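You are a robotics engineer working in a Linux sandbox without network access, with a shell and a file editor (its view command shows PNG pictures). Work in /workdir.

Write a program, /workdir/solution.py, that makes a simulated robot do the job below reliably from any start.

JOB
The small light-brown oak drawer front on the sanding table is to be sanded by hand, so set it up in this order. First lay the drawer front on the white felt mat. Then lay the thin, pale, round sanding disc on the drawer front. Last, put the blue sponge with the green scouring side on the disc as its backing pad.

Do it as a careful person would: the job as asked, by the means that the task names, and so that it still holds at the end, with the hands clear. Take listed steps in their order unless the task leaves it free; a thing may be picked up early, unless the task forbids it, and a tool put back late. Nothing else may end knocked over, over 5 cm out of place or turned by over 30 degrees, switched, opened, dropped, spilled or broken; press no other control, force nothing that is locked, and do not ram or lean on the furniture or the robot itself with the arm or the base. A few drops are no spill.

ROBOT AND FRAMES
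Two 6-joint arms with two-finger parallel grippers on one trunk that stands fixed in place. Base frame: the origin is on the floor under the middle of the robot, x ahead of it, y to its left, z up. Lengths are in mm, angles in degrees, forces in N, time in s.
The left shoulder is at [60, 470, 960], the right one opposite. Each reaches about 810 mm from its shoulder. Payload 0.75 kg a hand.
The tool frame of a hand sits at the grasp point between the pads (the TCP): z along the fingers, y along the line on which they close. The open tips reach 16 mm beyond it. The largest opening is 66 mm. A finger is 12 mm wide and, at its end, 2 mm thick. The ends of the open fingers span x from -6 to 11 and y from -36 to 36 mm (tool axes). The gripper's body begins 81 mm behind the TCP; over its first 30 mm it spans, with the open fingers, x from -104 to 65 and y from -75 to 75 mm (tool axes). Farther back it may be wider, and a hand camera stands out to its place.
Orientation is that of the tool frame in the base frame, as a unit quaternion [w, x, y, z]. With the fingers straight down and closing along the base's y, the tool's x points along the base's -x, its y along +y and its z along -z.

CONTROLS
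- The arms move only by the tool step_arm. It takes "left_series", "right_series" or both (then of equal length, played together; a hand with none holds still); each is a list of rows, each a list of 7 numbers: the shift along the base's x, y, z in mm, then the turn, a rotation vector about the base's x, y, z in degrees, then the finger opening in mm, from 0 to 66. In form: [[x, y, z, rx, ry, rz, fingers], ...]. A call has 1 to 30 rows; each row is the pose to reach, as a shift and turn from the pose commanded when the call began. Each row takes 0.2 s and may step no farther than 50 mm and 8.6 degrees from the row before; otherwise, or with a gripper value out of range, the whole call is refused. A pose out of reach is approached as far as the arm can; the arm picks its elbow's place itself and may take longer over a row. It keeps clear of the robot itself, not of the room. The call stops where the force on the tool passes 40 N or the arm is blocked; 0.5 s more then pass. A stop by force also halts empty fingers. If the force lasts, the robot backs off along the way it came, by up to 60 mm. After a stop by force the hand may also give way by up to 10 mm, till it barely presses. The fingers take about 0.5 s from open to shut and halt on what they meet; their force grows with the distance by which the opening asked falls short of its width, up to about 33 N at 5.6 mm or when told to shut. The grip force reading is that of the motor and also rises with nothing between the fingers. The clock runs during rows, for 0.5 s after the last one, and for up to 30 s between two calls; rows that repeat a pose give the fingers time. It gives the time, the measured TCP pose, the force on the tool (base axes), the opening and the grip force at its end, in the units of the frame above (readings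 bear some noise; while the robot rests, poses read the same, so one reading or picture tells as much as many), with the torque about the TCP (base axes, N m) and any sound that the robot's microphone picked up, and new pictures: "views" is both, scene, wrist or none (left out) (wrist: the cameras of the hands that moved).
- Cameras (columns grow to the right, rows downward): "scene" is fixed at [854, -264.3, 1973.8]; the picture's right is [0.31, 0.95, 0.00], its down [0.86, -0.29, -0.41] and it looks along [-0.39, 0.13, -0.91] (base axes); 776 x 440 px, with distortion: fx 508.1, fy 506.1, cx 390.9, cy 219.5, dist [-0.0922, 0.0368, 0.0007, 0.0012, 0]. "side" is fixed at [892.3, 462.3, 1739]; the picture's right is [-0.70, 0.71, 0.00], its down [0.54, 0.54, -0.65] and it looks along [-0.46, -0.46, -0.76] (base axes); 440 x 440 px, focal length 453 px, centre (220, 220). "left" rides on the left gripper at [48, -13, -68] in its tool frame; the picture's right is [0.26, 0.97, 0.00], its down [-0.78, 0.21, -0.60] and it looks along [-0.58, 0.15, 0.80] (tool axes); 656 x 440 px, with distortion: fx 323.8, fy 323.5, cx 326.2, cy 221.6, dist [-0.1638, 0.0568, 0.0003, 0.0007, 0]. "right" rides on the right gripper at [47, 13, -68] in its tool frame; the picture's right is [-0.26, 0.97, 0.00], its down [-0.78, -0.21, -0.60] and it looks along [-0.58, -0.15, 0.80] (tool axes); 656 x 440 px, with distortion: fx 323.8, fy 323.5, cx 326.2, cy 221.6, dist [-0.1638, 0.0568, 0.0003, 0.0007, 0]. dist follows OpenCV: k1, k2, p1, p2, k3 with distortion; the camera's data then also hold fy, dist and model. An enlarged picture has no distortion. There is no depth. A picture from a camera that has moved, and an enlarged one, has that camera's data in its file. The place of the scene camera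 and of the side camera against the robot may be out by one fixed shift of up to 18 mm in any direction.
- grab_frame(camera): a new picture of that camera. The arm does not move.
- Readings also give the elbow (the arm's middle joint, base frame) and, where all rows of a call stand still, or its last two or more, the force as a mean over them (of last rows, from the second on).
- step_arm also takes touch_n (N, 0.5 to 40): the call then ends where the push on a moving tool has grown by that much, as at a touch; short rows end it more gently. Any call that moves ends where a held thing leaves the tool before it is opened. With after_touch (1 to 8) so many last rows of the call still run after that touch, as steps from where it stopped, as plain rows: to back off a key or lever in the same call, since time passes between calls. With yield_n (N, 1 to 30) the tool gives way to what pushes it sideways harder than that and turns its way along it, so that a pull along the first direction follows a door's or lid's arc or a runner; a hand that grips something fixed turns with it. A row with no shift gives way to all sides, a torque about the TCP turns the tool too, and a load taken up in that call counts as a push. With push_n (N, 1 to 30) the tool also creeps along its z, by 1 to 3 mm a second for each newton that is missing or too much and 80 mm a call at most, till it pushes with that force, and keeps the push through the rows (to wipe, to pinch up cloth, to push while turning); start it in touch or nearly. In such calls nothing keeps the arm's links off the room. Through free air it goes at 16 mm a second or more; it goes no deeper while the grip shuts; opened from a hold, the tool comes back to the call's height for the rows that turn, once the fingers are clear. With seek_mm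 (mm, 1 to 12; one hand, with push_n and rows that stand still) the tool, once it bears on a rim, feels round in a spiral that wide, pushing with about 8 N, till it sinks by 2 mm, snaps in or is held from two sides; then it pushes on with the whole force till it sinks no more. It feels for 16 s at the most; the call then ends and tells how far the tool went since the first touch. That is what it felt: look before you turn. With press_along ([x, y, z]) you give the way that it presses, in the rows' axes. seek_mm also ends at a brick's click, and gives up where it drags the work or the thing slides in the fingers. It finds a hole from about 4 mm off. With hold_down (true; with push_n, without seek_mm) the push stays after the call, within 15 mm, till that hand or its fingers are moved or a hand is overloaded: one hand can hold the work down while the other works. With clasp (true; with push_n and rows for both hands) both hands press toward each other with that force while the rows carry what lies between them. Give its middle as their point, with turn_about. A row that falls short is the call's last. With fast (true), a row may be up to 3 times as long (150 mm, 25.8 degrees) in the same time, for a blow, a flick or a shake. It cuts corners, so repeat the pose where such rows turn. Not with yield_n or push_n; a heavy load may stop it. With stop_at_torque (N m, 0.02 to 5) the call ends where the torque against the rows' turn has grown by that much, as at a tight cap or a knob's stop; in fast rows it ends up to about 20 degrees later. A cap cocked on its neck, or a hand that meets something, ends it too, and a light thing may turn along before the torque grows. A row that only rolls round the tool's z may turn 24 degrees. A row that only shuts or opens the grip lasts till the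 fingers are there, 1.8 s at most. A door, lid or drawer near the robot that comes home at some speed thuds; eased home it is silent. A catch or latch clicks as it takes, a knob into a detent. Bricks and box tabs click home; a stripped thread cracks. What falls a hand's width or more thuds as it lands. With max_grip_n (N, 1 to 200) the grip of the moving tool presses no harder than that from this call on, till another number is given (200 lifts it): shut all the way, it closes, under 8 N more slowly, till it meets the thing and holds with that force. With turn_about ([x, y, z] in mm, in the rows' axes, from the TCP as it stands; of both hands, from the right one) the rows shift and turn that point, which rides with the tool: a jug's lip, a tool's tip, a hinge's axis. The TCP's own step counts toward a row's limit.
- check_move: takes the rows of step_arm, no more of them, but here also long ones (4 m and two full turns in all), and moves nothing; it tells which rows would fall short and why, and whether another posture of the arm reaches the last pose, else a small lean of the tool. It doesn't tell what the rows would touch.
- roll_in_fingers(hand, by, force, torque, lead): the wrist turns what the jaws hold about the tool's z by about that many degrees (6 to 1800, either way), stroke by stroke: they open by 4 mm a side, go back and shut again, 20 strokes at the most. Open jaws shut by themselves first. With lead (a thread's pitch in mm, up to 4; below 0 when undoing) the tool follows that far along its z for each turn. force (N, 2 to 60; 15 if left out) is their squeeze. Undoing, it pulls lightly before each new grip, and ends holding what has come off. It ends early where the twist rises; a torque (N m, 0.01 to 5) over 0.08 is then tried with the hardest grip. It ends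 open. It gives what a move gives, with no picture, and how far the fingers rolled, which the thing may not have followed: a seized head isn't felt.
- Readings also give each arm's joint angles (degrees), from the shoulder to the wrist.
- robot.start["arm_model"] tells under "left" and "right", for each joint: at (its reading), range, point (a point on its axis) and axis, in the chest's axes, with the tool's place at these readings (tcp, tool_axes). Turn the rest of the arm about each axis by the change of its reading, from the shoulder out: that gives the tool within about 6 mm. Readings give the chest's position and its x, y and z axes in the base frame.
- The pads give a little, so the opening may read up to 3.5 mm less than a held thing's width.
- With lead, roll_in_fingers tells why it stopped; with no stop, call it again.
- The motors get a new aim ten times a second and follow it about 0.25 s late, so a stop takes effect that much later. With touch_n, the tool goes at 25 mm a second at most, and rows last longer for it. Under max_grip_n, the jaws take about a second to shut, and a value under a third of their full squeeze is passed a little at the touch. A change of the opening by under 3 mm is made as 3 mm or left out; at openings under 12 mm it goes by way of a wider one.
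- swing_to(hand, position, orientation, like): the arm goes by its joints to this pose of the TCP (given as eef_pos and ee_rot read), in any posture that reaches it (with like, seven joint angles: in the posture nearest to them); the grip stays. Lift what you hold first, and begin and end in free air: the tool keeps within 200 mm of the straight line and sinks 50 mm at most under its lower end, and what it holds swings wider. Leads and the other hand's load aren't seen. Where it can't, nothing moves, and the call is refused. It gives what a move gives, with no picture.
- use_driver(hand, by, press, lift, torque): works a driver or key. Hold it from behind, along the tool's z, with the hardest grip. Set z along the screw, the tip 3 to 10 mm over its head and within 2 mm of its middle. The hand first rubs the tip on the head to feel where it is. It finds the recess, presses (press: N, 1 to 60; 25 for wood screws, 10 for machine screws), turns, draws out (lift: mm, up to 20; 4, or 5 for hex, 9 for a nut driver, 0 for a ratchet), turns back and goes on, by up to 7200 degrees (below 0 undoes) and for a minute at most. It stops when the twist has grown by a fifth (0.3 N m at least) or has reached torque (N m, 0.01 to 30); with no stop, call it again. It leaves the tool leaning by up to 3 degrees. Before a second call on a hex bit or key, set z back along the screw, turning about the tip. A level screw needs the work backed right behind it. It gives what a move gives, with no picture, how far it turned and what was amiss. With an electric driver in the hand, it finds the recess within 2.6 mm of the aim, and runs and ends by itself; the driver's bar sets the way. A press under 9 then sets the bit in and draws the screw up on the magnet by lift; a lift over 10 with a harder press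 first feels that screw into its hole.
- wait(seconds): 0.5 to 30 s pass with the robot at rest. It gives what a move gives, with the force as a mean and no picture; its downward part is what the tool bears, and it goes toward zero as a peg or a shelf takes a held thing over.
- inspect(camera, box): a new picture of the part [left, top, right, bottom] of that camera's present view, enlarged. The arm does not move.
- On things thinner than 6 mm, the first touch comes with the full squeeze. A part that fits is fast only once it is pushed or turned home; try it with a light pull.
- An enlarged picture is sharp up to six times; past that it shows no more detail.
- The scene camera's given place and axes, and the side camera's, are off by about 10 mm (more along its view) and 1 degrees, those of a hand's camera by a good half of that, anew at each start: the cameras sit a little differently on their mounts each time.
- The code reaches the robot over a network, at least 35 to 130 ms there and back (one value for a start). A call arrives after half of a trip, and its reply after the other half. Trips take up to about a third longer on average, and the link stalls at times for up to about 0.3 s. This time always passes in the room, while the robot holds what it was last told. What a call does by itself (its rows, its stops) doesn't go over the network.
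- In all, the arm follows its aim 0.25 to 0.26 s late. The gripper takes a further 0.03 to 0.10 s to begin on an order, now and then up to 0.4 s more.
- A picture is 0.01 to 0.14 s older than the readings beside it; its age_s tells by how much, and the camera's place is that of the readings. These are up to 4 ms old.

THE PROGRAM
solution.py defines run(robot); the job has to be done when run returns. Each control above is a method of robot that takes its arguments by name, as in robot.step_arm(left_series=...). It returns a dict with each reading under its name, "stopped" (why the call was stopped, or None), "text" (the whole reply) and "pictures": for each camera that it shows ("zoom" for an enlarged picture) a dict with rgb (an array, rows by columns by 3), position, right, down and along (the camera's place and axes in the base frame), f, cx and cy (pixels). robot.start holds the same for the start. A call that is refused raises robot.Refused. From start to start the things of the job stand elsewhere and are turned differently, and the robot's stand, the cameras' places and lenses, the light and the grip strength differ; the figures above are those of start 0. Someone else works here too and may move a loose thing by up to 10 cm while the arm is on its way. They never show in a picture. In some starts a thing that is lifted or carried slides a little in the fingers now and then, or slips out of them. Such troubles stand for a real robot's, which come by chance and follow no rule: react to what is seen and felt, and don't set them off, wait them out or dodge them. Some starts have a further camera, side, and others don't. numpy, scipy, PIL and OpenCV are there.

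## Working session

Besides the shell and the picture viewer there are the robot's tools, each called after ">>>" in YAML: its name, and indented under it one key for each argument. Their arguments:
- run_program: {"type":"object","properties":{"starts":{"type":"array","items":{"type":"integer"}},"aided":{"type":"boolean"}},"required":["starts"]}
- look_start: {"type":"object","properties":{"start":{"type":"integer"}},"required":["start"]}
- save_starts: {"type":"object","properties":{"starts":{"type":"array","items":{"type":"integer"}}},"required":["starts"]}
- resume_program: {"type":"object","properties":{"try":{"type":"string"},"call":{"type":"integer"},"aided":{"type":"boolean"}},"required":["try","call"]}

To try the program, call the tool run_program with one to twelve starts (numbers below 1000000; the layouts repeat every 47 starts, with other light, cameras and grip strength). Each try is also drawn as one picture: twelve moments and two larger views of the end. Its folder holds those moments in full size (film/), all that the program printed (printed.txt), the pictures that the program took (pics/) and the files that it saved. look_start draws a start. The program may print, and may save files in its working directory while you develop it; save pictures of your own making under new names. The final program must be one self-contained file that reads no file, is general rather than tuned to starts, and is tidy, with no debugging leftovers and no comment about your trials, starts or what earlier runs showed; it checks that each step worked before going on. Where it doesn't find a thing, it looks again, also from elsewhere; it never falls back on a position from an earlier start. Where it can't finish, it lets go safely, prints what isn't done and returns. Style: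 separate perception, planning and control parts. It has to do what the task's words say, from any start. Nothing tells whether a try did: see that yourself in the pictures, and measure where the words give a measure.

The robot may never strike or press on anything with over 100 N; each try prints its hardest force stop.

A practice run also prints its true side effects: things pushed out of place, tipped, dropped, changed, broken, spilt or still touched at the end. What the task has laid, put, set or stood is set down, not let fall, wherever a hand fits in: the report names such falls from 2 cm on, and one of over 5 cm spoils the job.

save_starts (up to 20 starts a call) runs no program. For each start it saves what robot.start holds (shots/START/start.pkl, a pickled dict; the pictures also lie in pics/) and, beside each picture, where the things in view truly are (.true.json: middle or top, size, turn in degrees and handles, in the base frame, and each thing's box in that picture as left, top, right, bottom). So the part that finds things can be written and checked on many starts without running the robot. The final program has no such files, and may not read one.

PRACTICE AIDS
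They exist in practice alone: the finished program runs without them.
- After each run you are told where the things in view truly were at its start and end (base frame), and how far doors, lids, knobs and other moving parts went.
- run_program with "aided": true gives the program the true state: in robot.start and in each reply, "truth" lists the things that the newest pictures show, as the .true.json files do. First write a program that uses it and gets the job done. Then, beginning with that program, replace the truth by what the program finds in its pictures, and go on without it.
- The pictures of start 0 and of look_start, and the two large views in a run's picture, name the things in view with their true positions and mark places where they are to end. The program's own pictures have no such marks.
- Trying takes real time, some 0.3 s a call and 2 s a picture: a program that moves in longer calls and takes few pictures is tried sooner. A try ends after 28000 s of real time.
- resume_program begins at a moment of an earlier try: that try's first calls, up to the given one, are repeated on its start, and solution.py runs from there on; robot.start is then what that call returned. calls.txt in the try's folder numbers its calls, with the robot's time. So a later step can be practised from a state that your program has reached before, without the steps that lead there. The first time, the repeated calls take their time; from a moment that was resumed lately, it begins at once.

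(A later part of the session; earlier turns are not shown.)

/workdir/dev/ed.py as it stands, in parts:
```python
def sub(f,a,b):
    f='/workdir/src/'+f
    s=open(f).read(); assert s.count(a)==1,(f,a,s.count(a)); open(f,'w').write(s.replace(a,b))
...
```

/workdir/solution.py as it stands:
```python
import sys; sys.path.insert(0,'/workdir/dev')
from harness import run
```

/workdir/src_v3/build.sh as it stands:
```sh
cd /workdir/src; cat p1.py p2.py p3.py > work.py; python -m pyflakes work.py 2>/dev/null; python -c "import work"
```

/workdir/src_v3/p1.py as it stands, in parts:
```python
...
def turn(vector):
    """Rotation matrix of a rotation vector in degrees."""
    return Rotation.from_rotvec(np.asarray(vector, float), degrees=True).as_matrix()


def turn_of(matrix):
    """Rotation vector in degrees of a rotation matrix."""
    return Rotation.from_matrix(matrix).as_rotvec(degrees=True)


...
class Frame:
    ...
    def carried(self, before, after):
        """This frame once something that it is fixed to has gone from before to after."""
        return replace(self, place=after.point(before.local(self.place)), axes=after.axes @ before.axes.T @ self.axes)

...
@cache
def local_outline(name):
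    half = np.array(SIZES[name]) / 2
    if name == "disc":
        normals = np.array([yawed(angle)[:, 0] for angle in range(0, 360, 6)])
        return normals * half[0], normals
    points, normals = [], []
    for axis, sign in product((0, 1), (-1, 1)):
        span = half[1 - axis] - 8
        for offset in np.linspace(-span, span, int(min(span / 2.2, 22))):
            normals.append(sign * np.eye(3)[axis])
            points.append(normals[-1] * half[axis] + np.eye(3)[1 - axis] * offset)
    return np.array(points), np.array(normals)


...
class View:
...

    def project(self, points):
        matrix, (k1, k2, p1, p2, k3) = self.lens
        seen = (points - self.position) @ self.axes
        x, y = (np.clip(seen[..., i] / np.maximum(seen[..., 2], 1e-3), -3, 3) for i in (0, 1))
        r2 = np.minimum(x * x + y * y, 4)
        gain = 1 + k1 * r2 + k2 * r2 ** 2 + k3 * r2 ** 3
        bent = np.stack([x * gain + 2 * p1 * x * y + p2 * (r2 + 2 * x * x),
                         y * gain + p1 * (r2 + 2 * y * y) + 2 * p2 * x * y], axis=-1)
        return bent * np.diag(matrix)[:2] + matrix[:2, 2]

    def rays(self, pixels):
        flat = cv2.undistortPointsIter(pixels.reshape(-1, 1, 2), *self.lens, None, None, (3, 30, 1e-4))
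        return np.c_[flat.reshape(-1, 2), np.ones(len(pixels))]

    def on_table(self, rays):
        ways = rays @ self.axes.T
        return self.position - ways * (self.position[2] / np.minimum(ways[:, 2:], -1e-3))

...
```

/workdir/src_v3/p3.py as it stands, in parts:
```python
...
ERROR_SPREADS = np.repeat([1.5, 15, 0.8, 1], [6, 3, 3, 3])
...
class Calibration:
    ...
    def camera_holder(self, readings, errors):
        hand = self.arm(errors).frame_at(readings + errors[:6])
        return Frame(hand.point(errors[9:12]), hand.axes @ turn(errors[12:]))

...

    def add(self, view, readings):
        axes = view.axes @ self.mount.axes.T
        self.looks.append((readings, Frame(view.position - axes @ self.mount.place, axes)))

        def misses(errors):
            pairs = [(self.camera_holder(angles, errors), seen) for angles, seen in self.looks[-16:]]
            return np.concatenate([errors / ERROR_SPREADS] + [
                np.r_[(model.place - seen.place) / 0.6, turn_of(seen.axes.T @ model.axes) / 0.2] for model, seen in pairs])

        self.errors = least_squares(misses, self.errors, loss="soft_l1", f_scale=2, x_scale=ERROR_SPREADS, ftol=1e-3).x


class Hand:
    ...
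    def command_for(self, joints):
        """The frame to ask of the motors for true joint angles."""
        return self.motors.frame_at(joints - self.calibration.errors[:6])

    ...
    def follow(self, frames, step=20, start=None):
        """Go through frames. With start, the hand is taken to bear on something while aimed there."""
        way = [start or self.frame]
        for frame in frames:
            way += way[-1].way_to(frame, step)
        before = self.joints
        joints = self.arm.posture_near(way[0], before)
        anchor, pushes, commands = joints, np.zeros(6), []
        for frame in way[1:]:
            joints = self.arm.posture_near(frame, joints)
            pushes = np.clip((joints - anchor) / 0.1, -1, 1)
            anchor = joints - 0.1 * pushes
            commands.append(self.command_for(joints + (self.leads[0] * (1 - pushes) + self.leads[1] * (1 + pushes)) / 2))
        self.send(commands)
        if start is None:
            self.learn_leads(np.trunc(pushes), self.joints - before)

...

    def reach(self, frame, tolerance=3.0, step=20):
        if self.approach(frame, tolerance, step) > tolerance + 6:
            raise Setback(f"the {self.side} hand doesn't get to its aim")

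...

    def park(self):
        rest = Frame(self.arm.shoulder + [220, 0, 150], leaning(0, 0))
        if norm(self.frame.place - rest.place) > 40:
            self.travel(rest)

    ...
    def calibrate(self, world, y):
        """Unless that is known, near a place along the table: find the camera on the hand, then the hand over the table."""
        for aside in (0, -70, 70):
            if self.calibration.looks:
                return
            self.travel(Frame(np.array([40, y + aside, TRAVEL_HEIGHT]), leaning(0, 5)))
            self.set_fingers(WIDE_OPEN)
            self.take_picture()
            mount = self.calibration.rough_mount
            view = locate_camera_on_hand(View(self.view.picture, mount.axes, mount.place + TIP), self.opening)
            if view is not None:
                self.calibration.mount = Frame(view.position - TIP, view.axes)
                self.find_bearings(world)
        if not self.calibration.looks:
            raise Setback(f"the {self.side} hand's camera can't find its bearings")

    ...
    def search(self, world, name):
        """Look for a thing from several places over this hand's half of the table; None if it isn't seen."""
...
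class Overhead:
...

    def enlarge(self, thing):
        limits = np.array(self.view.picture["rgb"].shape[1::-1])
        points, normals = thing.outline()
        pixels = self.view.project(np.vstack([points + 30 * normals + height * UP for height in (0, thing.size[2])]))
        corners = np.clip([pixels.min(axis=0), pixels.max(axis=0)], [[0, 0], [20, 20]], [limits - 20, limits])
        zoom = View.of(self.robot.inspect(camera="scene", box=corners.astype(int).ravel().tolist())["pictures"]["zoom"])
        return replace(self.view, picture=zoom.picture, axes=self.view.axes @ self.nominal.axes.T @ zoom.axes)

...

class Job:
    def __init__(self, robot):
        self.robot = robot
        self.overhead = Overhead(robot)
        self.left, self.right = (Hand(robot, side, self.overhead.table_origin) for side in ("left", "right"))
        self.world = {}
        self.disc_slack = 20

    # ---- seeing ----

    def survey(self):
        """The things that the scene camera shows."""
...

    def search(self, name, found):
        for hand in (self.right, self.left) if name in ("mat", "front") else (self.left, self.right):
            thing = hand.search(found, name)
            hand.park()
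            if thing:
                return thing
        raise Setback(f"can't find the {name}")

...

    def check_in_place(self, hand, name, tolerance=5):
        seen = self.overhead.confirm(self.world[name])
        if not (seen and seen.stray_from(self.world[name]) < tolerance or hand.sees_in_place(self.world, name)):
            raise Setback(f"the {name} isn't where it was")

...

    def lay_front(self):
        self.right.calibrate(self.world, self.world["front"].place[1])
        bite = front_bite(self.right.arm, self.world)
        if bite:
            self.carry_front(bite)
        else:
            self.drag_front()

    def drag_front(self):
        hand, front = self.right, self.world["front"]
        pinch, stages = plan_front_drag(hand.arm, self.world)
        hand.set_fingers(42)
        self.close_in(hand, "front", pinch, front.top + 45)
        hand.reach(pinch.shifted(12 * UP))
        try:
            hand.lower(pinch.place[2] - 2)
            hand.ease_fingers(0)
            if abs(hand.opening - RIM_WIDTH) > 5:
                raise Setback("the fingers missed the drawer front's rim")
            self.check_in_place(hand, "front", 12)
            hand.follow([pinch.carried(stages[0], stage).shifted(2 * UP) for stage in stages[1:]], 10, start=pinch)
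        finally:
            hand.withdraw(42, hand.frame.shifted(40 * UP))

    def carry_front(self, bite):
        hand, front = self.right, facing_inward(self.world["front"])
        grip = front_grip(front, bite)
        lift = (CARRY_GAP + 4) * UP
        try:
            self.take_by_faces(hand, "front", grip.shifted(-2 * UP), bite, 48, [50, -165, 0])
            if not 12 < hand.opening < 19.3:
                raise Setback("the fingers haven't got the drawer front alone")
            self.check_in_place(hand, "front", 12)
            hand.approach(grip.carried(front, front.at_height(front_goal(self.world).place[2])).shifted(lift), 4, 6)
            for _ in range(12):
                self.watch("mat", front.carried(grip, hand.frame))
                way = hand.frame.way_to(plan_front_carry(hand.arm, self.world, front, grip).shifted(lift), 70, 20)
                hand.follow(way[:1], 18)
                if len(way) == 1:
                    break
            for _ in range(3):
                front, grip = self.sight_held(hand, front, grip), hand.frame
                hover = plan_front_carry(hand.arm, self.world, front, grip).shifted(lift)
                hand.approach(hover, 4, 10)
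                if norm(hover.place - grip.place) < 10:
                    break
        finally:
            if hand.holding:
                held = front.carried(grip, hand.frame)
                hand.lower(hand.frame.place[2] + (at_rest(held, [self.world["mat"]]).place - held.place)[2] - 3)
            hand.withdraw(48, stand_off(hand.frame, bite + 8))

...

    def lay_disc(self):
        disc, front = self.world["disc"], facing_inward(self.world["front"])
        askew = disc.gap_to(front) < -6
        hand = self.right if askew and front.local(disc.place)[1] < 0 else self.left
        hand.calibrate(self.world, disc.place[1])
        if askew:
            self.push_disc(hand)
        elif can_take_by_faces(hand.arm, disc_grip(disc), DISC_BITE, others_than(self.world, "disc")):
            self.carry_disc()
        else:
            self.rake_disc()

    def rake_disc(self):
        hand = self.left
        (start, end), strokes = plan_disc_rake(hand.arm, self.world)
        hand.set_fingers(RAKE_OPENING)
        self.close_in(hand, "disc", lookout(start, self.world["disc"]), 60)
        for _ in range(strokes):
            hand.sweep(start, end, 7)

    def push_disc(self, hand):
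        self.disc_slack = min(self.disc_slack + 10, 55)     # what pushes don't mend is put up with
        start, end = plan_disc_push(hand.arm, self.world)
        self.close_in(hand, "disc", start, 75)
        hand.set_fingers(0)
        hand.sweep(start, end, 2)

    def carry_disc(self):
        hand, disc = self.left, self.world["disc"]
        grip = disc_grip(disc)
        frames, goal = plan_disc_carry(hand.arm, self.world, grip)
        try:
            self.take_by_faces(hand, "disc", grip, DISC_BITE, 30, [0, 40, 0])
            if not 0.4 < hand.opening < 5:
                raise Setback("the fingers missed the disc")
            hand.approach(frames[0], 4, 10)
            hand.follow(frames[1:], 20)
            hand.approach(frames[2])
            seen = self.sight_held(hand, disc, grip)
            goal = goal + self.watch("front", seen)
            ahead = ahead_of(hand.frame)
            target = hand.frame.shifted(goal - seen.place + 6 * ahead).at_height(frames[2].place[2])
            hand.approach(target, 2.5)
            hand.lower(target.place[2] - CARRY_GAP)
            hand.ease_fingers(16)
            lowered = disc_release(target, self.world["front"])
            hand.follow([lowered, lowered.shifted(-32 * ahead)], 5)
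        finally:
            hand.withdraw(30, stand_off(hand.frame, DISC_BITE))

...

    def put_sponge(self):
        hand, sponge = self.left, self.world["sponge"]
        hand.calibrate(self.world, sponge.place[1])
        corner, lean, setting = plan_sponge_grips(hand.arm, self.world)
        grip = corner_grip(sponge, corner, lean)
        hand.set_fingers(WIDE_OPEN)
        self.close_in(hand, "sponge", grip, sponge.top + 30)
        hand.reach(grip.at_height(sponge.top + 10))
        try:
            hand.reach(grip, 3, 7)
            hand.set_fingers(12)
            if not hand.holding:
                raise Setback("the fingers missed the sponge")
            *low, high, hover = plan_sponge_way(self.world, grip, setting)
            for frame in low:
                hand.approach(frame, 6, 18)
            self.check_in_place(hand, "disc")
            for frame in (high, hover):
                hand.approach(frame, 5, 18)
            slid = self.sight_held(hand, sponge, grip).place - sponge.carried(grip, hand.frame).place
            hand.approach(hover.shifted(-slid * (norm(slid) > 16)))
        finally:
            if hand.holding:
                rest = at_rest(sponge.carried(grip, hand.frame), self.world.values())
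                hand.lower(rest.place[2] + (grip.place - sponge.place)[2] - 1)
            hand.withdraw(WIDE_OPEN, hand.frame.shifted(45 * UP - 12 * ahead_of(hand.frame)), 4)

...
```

```bash
cd /workdir; PYTHONPATH=/workdir/dev:$PYTHONPATH python - <<'EOF'
from ed import *
sub('p3.py','''    def add(self, view, readings):
        axes''','''    def add(self, view, readings):
        """Take in a view that has been fitted to the table, and fit the errors anew."""
        axes''')
sub('p3.py','''            pairs = [(self.camera_holder(angles, errors), seen) for angles, seen in self.looks[-16:]]
            return np.concatenate([errors / ERROR_SPREADS] + [
                np.r_[(model.place - seen.place) / 0.6, turn_of(seen.axes.T @ model.axes) / 0.2] for model, seen in pairs])
''','''            terms = [errors / ERROR_SPREADS]
            for angles, seen in self.looks[-16:]:
                model = self.camera_holder(angles, errors)
                terms += [(model.place - seen.place) / 0.6, turn_of(seen.axes.T @ model.axes) / 0.2]
            return np.concatenate(terms)
''')
sub('p3.py','''            commands.append(self.command_for(joints + (self.leads[0] * (1 - pushes) + self.leads[1] * (1 + pushes)) / 2))
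''','''            lead = (self.leads[0] * (1 - pushes) + self.leads[1] * (1 + pushes)) / 2
            commands.append(self.command_for(joints + lead))
''')
sub('p3.py','''"""Unless that is known, near a place along the table: find the camera on the hand, then the hand over the table."""''',
 '''"""Unless it is known, find the camera on the hand, then the hand over the table, near a place along it."""''')
sub('p3.py','''    def reach(self, frame, tolerance=3.0, step=20):
''','''    def reach(self, frame, tolerance=3.0, step=20):
        """Like approach, with a setback if the hand stays well short."""
''')
sub('p3.py','''    def park(self):
''','''    def park(self):
        """Go back to the shoulder, clear of the table and of the scene camera's view of it."""
''')
sub('p3.py','''    def enlarge(self, thing):
''','''    def enlarge(self, thing):
        """A new, sharper view of the place round a thing."""
''')
sub('p3.py','''class Job:
''','''class Job:
    """The three steps. Each goes by the latest look at the table, and the next look checks it."""

''')
sub('p3.py','''    def search(self, name, found):
        for hand''','''    def search(self, name, found):
        """Look for a thing with each hand's camera in turn."""
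        for hand''')
sub('p3.py','''    def check_in_place(self, hand, name, tolerance=5):
''','''    def check_in_place(self, hand, name, tolerance=5):
        """A setback unless the scene camera or the hand's camera shows a thing where it was."""
''')
sub('p3.py','''    def lay_front(self):
''','''    def lay_front(self):
        """The front is too wide for the fingers, so one end has to overhang the table before it is carried."""
''')
sub('p3.py','''    def drag_front(self):
''','''    def drag_front(self):
        """Drag the front by its rim till it lies beside the mat with one end over the table's edge."""
''')
sub('p3.py','''    def carry_front(self, bite):
''','''    def carry_front(self, bite):
        """Take the front by its overhanging end, carry it low over the mat and set it down."""
''')
sub('p3.py','''    def lay_disc(self):
''','''    def lay_disc(self):
        """The disc is too thin to be pinched off the table, so it too has to overhang before it is carried."""
''')
sub('p3.py','''    def rake_disc(self):
''','''    def rake_disc(self):
        """Pull the disc partly over the table's edge."""
''')
sub('p3.py','''    def push_disc(self, hand):
        self.disc_slack = min(self.disc_slack + 10, 55)     # what pushes don't mend is put up with
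''','''    def push_disc(self, hand):
        """Push in a disc that lies askew on the front. After each push, a little more offset is accepted."""
        self.disc_slack = min(self.disc_slack + 10, 55)
''')
sub('p3.py','''    def carry_disc(self):
''','''    def carry_disc(self):
        """Take the disc by its faces, set its far edge on the front and draw the finger out from under it."""
''')
sub('p3.py','''    def put_sponge(self):
''','''    def put_sponge(self):
        """Take the sponge by a corner and set it on the disc, the same side up."""
''')
sub('p1.py','''def local_outline(name):
''','''def local_outline(name):
    """Outline points and normals in a thing's own frame, leaving out a box's corners."""
''')
sub('p1.py','''    def project(self, points):
''','''    def project(self, points):
        """The pixels at which points appear."""
''')
sub('p1.py','''    def rays(self, pixels):
''','''    def rays(self, pixels):
        """The directions of pixels, in the camera's axes."""
''')
sub('p1.py','''    def on_table(self, rays):
''','''    def on_table(self, rays):
        """Where rays meet the table's plane."""
''')
EOF
sh src/build.sh; awk 'length>120{print FILENAME": "FNR": "length": "$0}' src/work.py; wc src/work.py
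```

```text
 1427  8043 68895 src/work.py
```

>>> run_program:
  starts: [1412,1414,1415,1416,1417,1418,1420,1421,1422,1423,1425,1426]
  aided: true

```text
start 1412: the program ran to its end; ended at 153 s after 149 calls; force stops 0; side effects: none; picture: runs/034_start1412/film.png
truly, at the start (base frame, mm): oak drawer front middle [580.0, -255.0, 930.0], turned -11.0 degrees; clean filter mat middle [510.0, -15.0, 924.0], turned -90.0 degrees; new P240 sanding disc middle [522.0, 171.0, 921.0], turned 11.0 degrees; sponge middle [509.0, 408.0, 936.0]; emergency stop middle [688.0, -841.0, 870.0], slid to 0.0 (shut 0.0, open 6.0); zone selector middle [670.0, -876.0, 859.0], turned to 0.0 degrees (shut 0.0, open 90.0); yellow reset button middle [650.0, -909.0, 853.0], slid to -0.0 (shut 0.0, open 4.0); vacuum selector middle [628.0, -937.0, 855.0], turned to 0.0 degrees (shut 0.0, open 60.0)
truly, at the end (base frame, mm): oak drawer front middle [506.0, -17.0, 936.0], turned -1.0 degrees; clean filter mat middle [510.0, -15.0, 923.0], turned -90.0 degrees; new P240 sanding disc middle [504.0, -16.0, 947.0], turned -60.0 degrees; sponge middle [505.0, -15.0, 965.0]
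truly, parts that move: emergency stop slides from 0 (shut) to 6 (open) mm: 0 at the start, 0 to 0 on the way, 0 at the end; zone selector turns from 0 (shut) to 90 (open) degrees: 0 at the start, 0 to 0 on the way, 0 at the end; yellow reset button slides from 0 (shut) to 4 (open) mm: -0 at the start, -0 to -0 on the way, -0 at the end; vacuum selector turns from 0 (shut) to 60 (open) degrees: 0 at the start, 0 to 0 on the way, 0 at the end; fan filter louvre turns from 0 (shut) to 80 (open) degrees: -0 at the start, -0 to -0 on the way, -0 at the end
Done.

start 1414: the program ran to its end; ended at 207 s after 202 calls; force stops 0; side effects: none; picture: runs/034_start1414/film.png
truly, at the start (base frame, mm): oak drawer front middle [522.0, -246.0, 930.0], turned -4.0 degrees; clean filter mat middle [460.0, -15.0, 924.0], turned -90.0 degrees; new P240 sanding disc middle [476.0, 204.0, 921.0], turned -108.0 degrees; sponge middle [497.0, 395.0, 936.0]; emergency stop middle [638.0, -841.0, 870.0], slid to 0.0 (shut 0.0, open 6.0); zone selector middle [620.0, -876.0, 859.0], turned to 0.0 degrees (shut 0.0, open 90.0); yellow reset button middle [600.0, -909.0, 853.0], slid to -0.0 (shut 0.0, open 4.0)
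truly, at the end (base frame, mm): oak drawer front middle [459.0, -18.0, 936.0], turned -1.0 degrees; clean filter mat middle [460.0, -15.0, 923.0], turned -90.0 degrees; new P240 sanding disc middle [459.0, -16.0, 948.0], turned -174.0 degrees; sponge middle [457.0, -12.0, 965.0]
truly, parts that move: emergency stop slides from 0 (shut) to 6 (open) mm: 0 at the start, 0 to 0 on the way, 0 at the end; zone selector turns from 0 (shut) to 90 (open) degrees: 0 at the start, 0 to 0 on the way, 0 at the end; yellow reset button slides from 0 (shut) to 4 (open) mm: -0 at the start, -0 to -0 on the way, -0 at the end; sander switch slides from 0 (shut) to 10 (open) mm: 0 at the start, 0 to 0 on the way, 0 at the end
Setback: the front isn't where it was
Done.

start 1415: the program ran to its end; ended at 149 s after 151 calls; force stops 0; side effects: none; picture: runs/034_start1415/film.png
truly, at the start (base frame, mm): oak drawer front middle [497.0, -295.0, 930.0], turned -3.0 degrees; clean filter mat middle [460.0, -65.0, 924.0], turned -90.0 degrees; new P240 sanding disc middle [455.0, 103.0, 921.0], turned -73.0 degrees; sponge middle [462.0, 382.0, 936.0]
truly, at the end (base frame, mm): oak drawer front middle [459.0, -62.0, 936.0], turned 0.0 degrees; clean filter mat middle [460.0, -64.0, 923.0], turned -90.0 degrees; new P240 sanding disc middle [459.0, -60.0, 947.0], turned -148.0 degrees; sponge middle [456.0, -55.0, 965.0]
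truly, parts that move: fan filter louvre turns from 0 (shut) to 80 (open) degrees: -0 at the start, -0 to -0 on the way, -0 at the end; sander switch slides from 0 (shut) to 10 (open) mm: 0 at the start, 0 to 0 on the way, 0 at the end
Done.

start 1416: the program ran to its end; ended at 183 s after 162 calls; force stops 0; side effects: none; picture: runs/034_start1416/film.png
truly, at the start (base frame, mm): oak drawer front middle [575.0, -312.0, 930.0], turned -36.0 degrees; clean filter mat middle [510.0, -65.0, 924.0], turned -90.0 degrees; new P240 sanding disc middle [526.0, 206.0, 921.0], turned 108.0 degrees; sponge middle [497.0, 373.0, 936.0]
truly, at the end (base frame, mm): oak drawer front middle [513.0, -65.0, 936.0], turned 0.0 degrees; clean filter mat middle [510.0, -64.0, 923.0], turned -90.0 degrees; new P240 sanding disc middle [521.0, -70.0, 948.0], turned 35.0 degrees; sponge middle [518.0, -64.0, 965.0]
truly, parts that move: fan filter louvre turns from 0 (shut) to 80 (open) degrees: -0 at the start, -0 to -0 on the way, -0 at the end
Done.

start 1417: the program ran to its end; ended at 158 s after 155 calls; force stops 0; side effects: none; picture: runs/034_start1417/film.png
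truly, at the start (base frame, mm): oak drawer front middle [501.0, -267.0, 930.0], turned 40.0 degrees; clean filter mat middle [460.0, -15.0, 924.0], turned -90.0 degrees; new P240 sanding disc middle [490.0, 171.0, 921.0], turned -76.0 degrees; sponge middle [562.0, 486.0, 936.0]
truly, at the end (base frame, mm): oak drawer front middle [461.0, -10.0, 936.0], turned 1.0 degrees; clean filter mat middle [460.0, -15.0, 923.0], turned -90.0 degrees; new P240 sanding disc middle [460.0, -7.0, 947.0], turned -152.0 degrees; sponge middle [465.0, -5.0, 965.0]
truly, parts that move: sander switch slides from 0 (shut) to 10 (open) mm: 0 at the start, 0 to 0 on the way, 0 at the end
Done.

start 1418: the program ran to its end; ended at 159 s after 153 calls; force stops 0; side effects: none; picture: runs/034_start1418/film.png
truly, at the start (base frame, mm): oak drawer front middle [569.0, -362.0, 930.0], turned -156.0 degrees; clean filter mat middle [510.0, -115.0, 924.0], turned -90.0 degrees; new P240 sanding disc middle [501.0, 139.0, 921.0], turned 99.0 degrees; sponge middle [626.0, 270.0, 936.0]
truly, at the end (base frame, mm): oak drawer front middle [510.0, -115.0, 936.0], turned 179.0 degrees; clean filter mat middle [510.0, -114.0, 923.0], turned -90.0 degrees; new P240 sanding disc middle [508.0, -115.0, 947.0], turned 27.0 degrees; sponge middle [507.0, -115.0, 965.0]
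truly, parts that move: fan filter louvre turns from 0 (shut) to 80 (open) degrees: -0 at the start, -0 to -0 on the way, -0 at the end; sander switch slides from 0 (shut) to 10 (open) mm: 0 at the start, 0 to 0 on the way, 0 at the end
Done.

start 1420: the program ran to its end; ended at 154 s after 145 calls; force stops 0; side effects: none; picture: runs/034_start1420/film.png
truly, at the start (base frame, mm): oak drawer front middle [553.0, -331.0, 930.0], turned 153.0 degrees; clean filter mat middle [510.0, -65.0, 924.0], turned -90.0 degrees; new P240 sanding disc middle [534.0, 244.0, 921.0], turned -140.0 degrees; sponge middle [514.0, 417.0, 936.0]; emergency stop middle [688.0, -891.0, 870.0], slid to 0.0 (shut 0.0, open 6.0)
truly, at the end (base frame, mm): oak drawer front middle [511.0, -66.0, 936.0], turned 179.0 degrees; clean filter mat middle [510.0, -65.0, 923.0], turned -90.0 degrees; new P240 sanding disc middle [506.0, -66.0, 948.0], turned 154.0 degrees; sponge middle [505.0, -62.0, 965.0]
truly, parts that move: emergency stop slides from 0 (shut) to 6 (open) mm: 0 at the start, 0 to 0 on the way, 0 at the end; sander switch slides from 0 (shut) to 10 (open) mm: 0 at the start, 0 to 0 on the way, 0 at the end
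Done.

start 1421: the program ran to its end; ended at 161 s after 170 calls; force stops 0; side effects: none; picture: runs/034_start1421/film.png
truly, at the start (base frame, mm): oak drawer front middle [555.0, -308.0, 930.0], turned -23.0 degrees; clean filter mat middle [510.0, -65.0, 924.0], turned -90.0 degrees; new P240 sanding disc middle [549.0, 217.0, 921.0], turned 14.0 degrees; sponge middle [529.0, 371.0, 936.0]
truly, at the end (base frame, mm): oak drawer front middle [509.0, -62.0, 936.0], turned 0.0 degrees; clean filter mat middle [510.0, -64.0, 923.0], turned -90.0 degrees; new P240 sanding disc middle [509.0, -65.0, 948.0], turned -57.0 degrees; sponge middle [510.0, -62.0, 965.0]
truly, parts that move: sander switch slides from 0 (shut) to 10 (open) mm: 0 at the start, 0 to 0 on the way, 0 at the end
Setback: the front isn't where it was
Done.

start 1422: the program ran to its end; ended at 151 s after 152 calls; force stops 0; side effects: none; picture: runs/034_start1422/film.png
truly, at the start (base frame, mm): oak drawer front middle [503.0, -261.0, 930.0], turned 29.0 degrees; clean filter mat middle [460.0, -15.0, 924.0], turned -90.0 degrees; new P240 sanding disc middle [465.0, 205.0, 921.0], turned -159.0 degrees; sponge middle [532.0, 494.0, 936.0]
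truly, at the end (base frame, mm): oak drawer front middle [459.0, -14.0, 936.0], turned -1.0 degrees; clean filter mat middle [460.0, -15.0, 923.0], turned -90.0 degrees; new P240 sanding disc middle [456.0, -8.0, 945.0], turned 132.0 degrees; sponge middle [456.0, -14.0, 962.0]
truly, parts that move: fan filter louvre turns from 0 (shut) to 80 (open) degrees: -0 at the start, -0 to -0 on the way, -0 at the end; sander switch slides from 0 (shut) to 10 (open) mm: 0 at the start, 0 to 0 on the way, 0 at the end
Done.

start 1423: the program ran to its end; ended at 193 s after 171 calls; force stops 0; side effects: none; picture: runs/034_start1423/film.png
truly, at the start (base frame, mm): oak drawer front middle [590.0, -297.0, 930.0], turned 0.0 degrees; clean filter mat middle [560.0, -65.0, 924.0], turned -90.0 degrees; new P240 sanding disc middle [619.0, 145.0, 921.0], turned -93.0 degrees; sponge middle [690.0, 329.0, 936.0]
truly, at the end (base frame, mm): oak drawer front middle [560.0, -69.0, 936.0], turned -1.0 degrees; clean filter mat middle [560.0, -64.0, 923.0], turned -90.0 degrees; new P240 sanding disc middle [560.0, -63.0, 945.0], turned -154.0 degrees; sponge middle [558.0, -61.0, 963.0]
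truly, parts that move: fan filter louvre turns from 0 (shut) to 80 (open) degrees: -0 at the start, -0 to -0 on the way, -0 at the end; sander switch slides from 0 (shut) to 10 (open) mm: 0 at the start, 0 to 0 on the way, 0 at the end
Setback: the front isn't where it was
Done.

start 1425: the program ran to its end; ended at 180 s after 171 calls; force stops 0; side effects: none; picture: runs/034_start1425/film.png
truly, at the start (base frame, mm): oak drawer front middle [547.0, -249.0, 930.0], turned 11.0 degrees; clean filter mat middle [510.0, -15.0, 924.0], turned -90.0 degrees; new P240 sanding disc middle [545.0, 271.0, 921.0], turned 116.0 degrees; sponge middle [535.0, 466.0, 936.0]
truly, at the end (base frame, mm): oak drawer front middle [510.0, -19.0, 936.0], turned -1.0 degrees; clean filter mat middle [510.0, -14.0, 923.0], turned -90.0 degrees; new P240 sanding disc middle [506.0, -19.0, 947.0], turned 46.0 degrees; sponge middle [502.0, -17.0, 965.0]
truly, parts that move: fan filter louvre turns from 0 (shut) to 80 (open) degrees: -0 at the start, -0 to -0 on the way, -0 at the end; sander switch slides from 0 (shut) to 10 (open) mm: 0 at the start, 0 to 0 on the way, 0 at the end
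Setback: the front isn't where it was
Done.

start 1426: the program ran to its end; ended at 179 s after 183 calls; force stops 0; side effects: none; picture: runs/034_start1426/film.png
truly, at the start (base frame, mm): oak drawer front middle [587.0, -361.0, 930.0], turned -36.0 degrees; clean filter mat middle [510.0, -115.0, 924.0], turned -90.0 degrees; new P240 sanding disc middle [508.0, 106.0, 921.0], turned 69.0 degrees; sponge middle [483.0, 390.0, 936.0]
truly, at the end (base frame, mm): oak drawer front middle [509.0, -114.0, 936.0], turned 1.0 degrees; clean filter mat middle [510.0, -115.0, 923.0], turned -90.0 degrees; new P240 sanding disc middle [505.0, -111.0, 948.0], turned 0.0 degrees; sponge middle [506.0, -113.0, 965.0]
truly, parts that move: fan filter louvre turns from 0 (shut) to 80 (open) degrees: -0 at the start, -0 to -0 on the way, -0 at the end; sander switch slides from 0 (shut) to 10 (open) mm: 0 at the start, 0 to 0 on the way, 0 at the end
Setback: the front isn't where it was
Done.
```

```bash
cd /workdir; python dev/summ.py 034; grep -E "STEP|SURVEY|PRINT|^    front" runs/034_start1414/dbg.txt | cut -c1-150; grep -E "STEP|SURVEY|PRINT|^    disc" runs/034_start1416/dbg.txt | cut -c1-150
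```

```text
034_start1412 drag_front carry_front rake_disc carry_disc put_sponge | f-m [-4. -2.] d-f [-2.  1.] s-d [1. 1.] z [16. 27. 45.]
      #126 STOP stopped in row 1 (left hand): the held thing left 
034_start1414 drag_front carry_front drag_front carry_front rake_disc carry_disc put_sponge | f-m [-1. -3.] d-f [0. 2.] s-d [-2.  4.] z [16. 28. 45.]
      #44 Setback: the front isn't where it was
034_start1415 drag_front carry_front rake_disc carry_disc put_sponge | f-m [-1.  2.] d-f [0. 2.] s-d [-3.  5.] z [16. 27. 45.]
034_start1416 drag_front carry_front rake_disc rake_disc carry_disc put_sponge | f-m [ 3. -1.] d-f [ 8. -5.] s-d [-3.  6.] z [16. 28. 45.]
      #153 put_sponge disc moved [ 4. -1.  1.]
      #154 put_sponge disc moved [ 2. -4.  0.]
034_start1417 drag_front carry_front rake_disc carry_disc put_sponge | f-m [1. 5.] d-f [-1.  3.] s-d [5. 2.] z [16. 27. 45.]
      #130 STOP stopped in row 2 (left hand): the held thing left 
034_start1418 drag_front carry_front rake_disc carry_disc put_sponge | f-m [ 0. -1.] d-f [-2.  0.] s-d [-1.  0.] z [16. 27. 45.]
034_start1420 drag_front carry_front rake_disc carry_disc put_sponge | f-m [ 1. -1.] d-f [-5.  0.] s-d [-1.  4.] z [16. 28. 45.]
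034_start1421 drag_front drag_front carry_front rake_disc carry_disc put_sponge | f-m [-1.  2.] d-f [ 0. -3.] s-d [1. 3.] z [16. 28. 45.]
      #17 Setback: the front isn't where it was
034_start1422 drag_front carry_front rake_disc carry_disc put_sponge | f-m [-1.  1.] d-f [-3.  6.] s-d [ 0. -6.] z [16. 25. 42.]
      #128 STOP stopped in row 1 (left hand): the held thing left 
034_start1423 carry_front drag_front carry_front rake_disc carry_disc put_sponge | f-m [ 0. -5.] d-f [0. 6.] s-d [-2.  2.] z [16. 25. 43.]
      #24 Setback: the front isn't where it was
034_start1425 drag_front drag_front carry_front rake_disc carry_disc put_sponge | f-m [ 0. -5.] d-f [-4.  0.] s-d [-4.  2.] z [16. 27. 45.]
      #16 Setback: the front isn't where it was
034_start1426 drag_front drag_front carry_front rake_disc carry_disc put_sponge | f-m [-1.  1.] d-f [-4.  3.] s-d [ 1. -2.] z [16. 28. 45.]
      #152 STOP stopped in row 2 (left hand): the held thing left 
      #17 Setback: the front isn't where it was
SURVEY #2-7 t3.2
    front [ 122.5 -254.     0. ] yaw -3.8 true [ 123.5 -253. ] z[ 0. 21.] yaw -4.0 tilt 0
STEP drag_front #10 t7.4
SURVEY #28-33 t27.7
    front [  67.9 -213.1    0. ] yaw -1.2 true [  68.5 -212. ] z[ 0. 21.] yaw -1.0 tilt 0
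STEP carry_front #33 t27.7
PRINT #44 Setback: the front isn't where it was
SURVEY #46-51 t49.9
    front [ 128.6 -208.     0. ] yaw -1.2 true [ 127.5 -207. ] z[ 0. 21.] yaw -1.0 tilt 0
STEP drag_front #54 t54.0
SURVEY #72-77 t73.9
    front [  68.4 -211.5    0. ] yaw -1.3 true [  69.5 -211. ] z[ 0. 21.] yaw -1.0 tilt 0
STEP carry_front #77 t73.9
SURVEY #104-112 t109.3
    front [ 61.4 -25.5   5.5] yaw -1.3 true [ 61.5 -25. ] z[ 5. 26.] yaw -1.0 tilt 0
STEP rake_disc #115 t113.6
SURVEY #129-137 t130.4
    front [ 61.4 -25.5   5.5] yaw -1.3 true [ 61.5 -25. ] z[ 5. 26.] yaw -1.0 tilt 0
STEP carry_disc #137 t130.4
SURVEY #163-171 t167.8
    front [ 61.2 -24.9   5.5] yaw -1.4 true [ 60.5 -24. ] z[ 6. 27.] yaw -1.0 tilt 0
STEP put_sponge #171 t167.8
SURVEY #194-202 t205.2
    front [ 61.3 -24.9   5.5] yaw -1.4 true [ 60.5 -25. ] z[ 6. 27.] yaw -1.0 tilt 0
PRINT #202 Done.
SURVEY #2-7 t3.6
    disc [ 77.1 250.4   0. ] yaw -90.0 true [ 77.5 249. ] z[0. 2.] yaw 108.0 tilt 0
STEP drag_front #10 t8.3
SURVEY #25-30 t27.3
    disc [ 77.1 250.4   0. ] yaw -90.0 true [ 77.5 249. ] z[0. 2.] yaw 108.0 tilt 0
STEP carry_front #30 t27.3
SURVEY #58-63 t66.4
    disc [ 77.1 250.4   0. ] yaw -90.0 true [ 77.5 249. ] z[0. 2.] yaw 108.0 tilt 0
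STEP rake_disc #66 t70.9
SURVEY #80-85 t88.6
    disc [ 94.  199.1   0. ] yaw -90.0 true [ 94.5 198. ] z[0. 2.] yaw 106.0 tilt 0
STEP rake_disc #85 t88.6
SURVEY #100-105 t109.0
    disc [ 20.8 198.1   0. ] yaw -90.0 true [ 21.5 197. ] z[0. 2.] yaw 105.0 tilt 0
STEP carry_disc #105 t109.0
SURVEY #129-134 t147.2
    disc [ 66.3 -20.9  26.5] yaw -90.0 true [ 66.5 -22. ] z[26. 29.] yaw 36.0 tilt 0
STEP put_sponge #134 t147.2
SURVEY #157-162 t181.8
    disc [ 71.6 -26.5  26.5] yaw -90.0 true [ 72.5 -27. ] z[27. 29.] yaw 35.0 tilt 0
PRINT #162 Done.
```

View /workdir/runs/034_start1416/film.png

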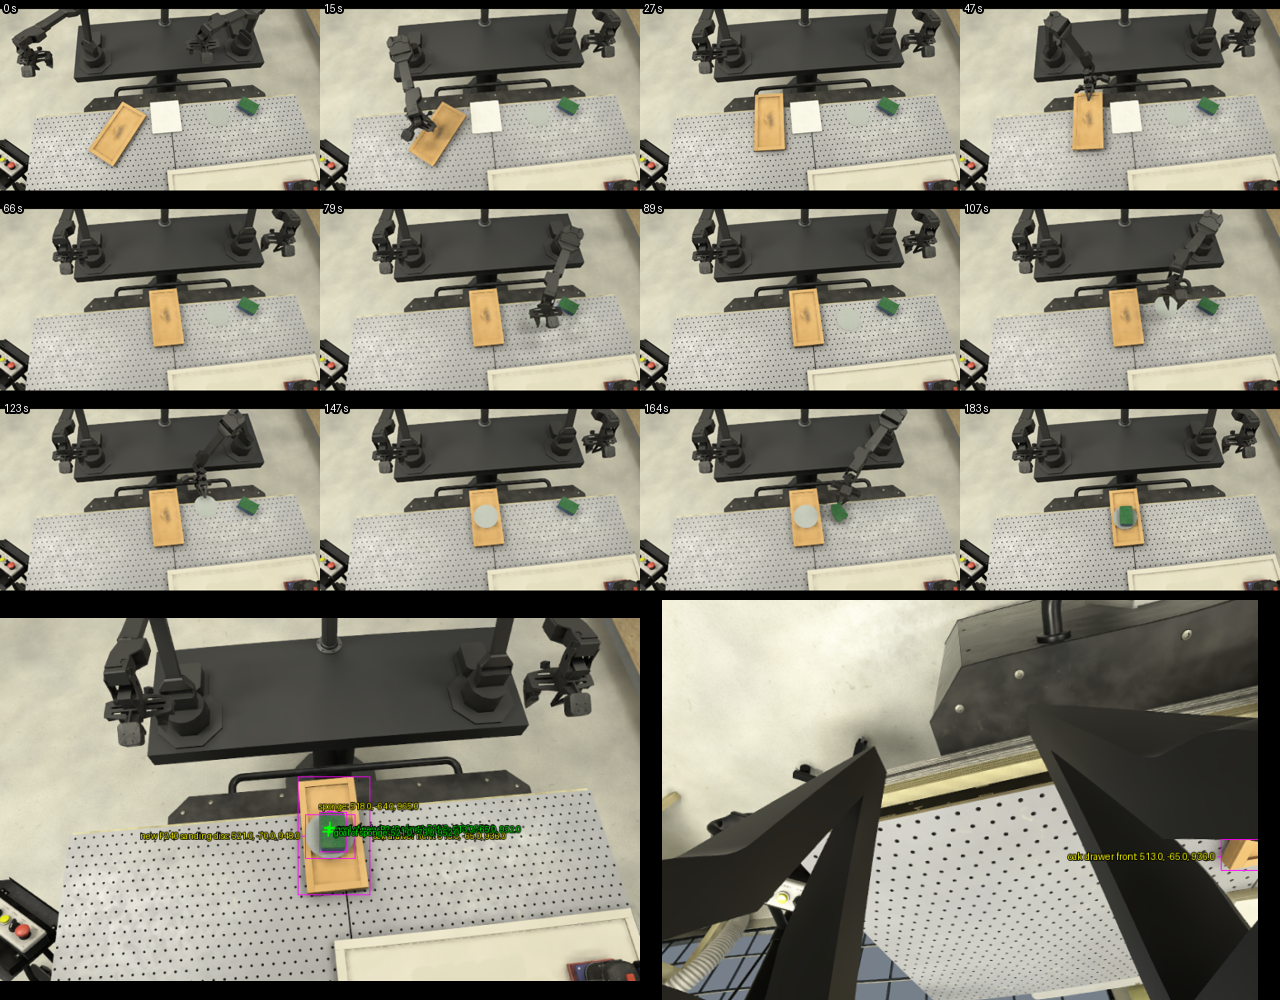

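```bash
cd /workdir; cp solution.py dev/stub_solution.py; cp src/work.py solution.py; grep -nE "open\(|truth|import |print\(" solution.py; md5sum solution.py
```

```text
7:from contextlib import suppress
8:from dataclasses import dataclass, replace
9:from functools import cache
10:from itertools import product
12:import cv2
13:import numpy as np
14:from scipy.ndimage import map_coordinates
15:from scipy.optimize import least_squares
16:from scipy.spatial import cKDTree
17:from scipy.spatial.transform import Rotation
1416:                print("Setback:", setback)
1427:    print("Done." if done == len(STEPS) else "Not done: " + "; ".join(STEPS[done:]) + ".")
bc3b1d51bea2634d60e7a589b8240e89  solution.py
```

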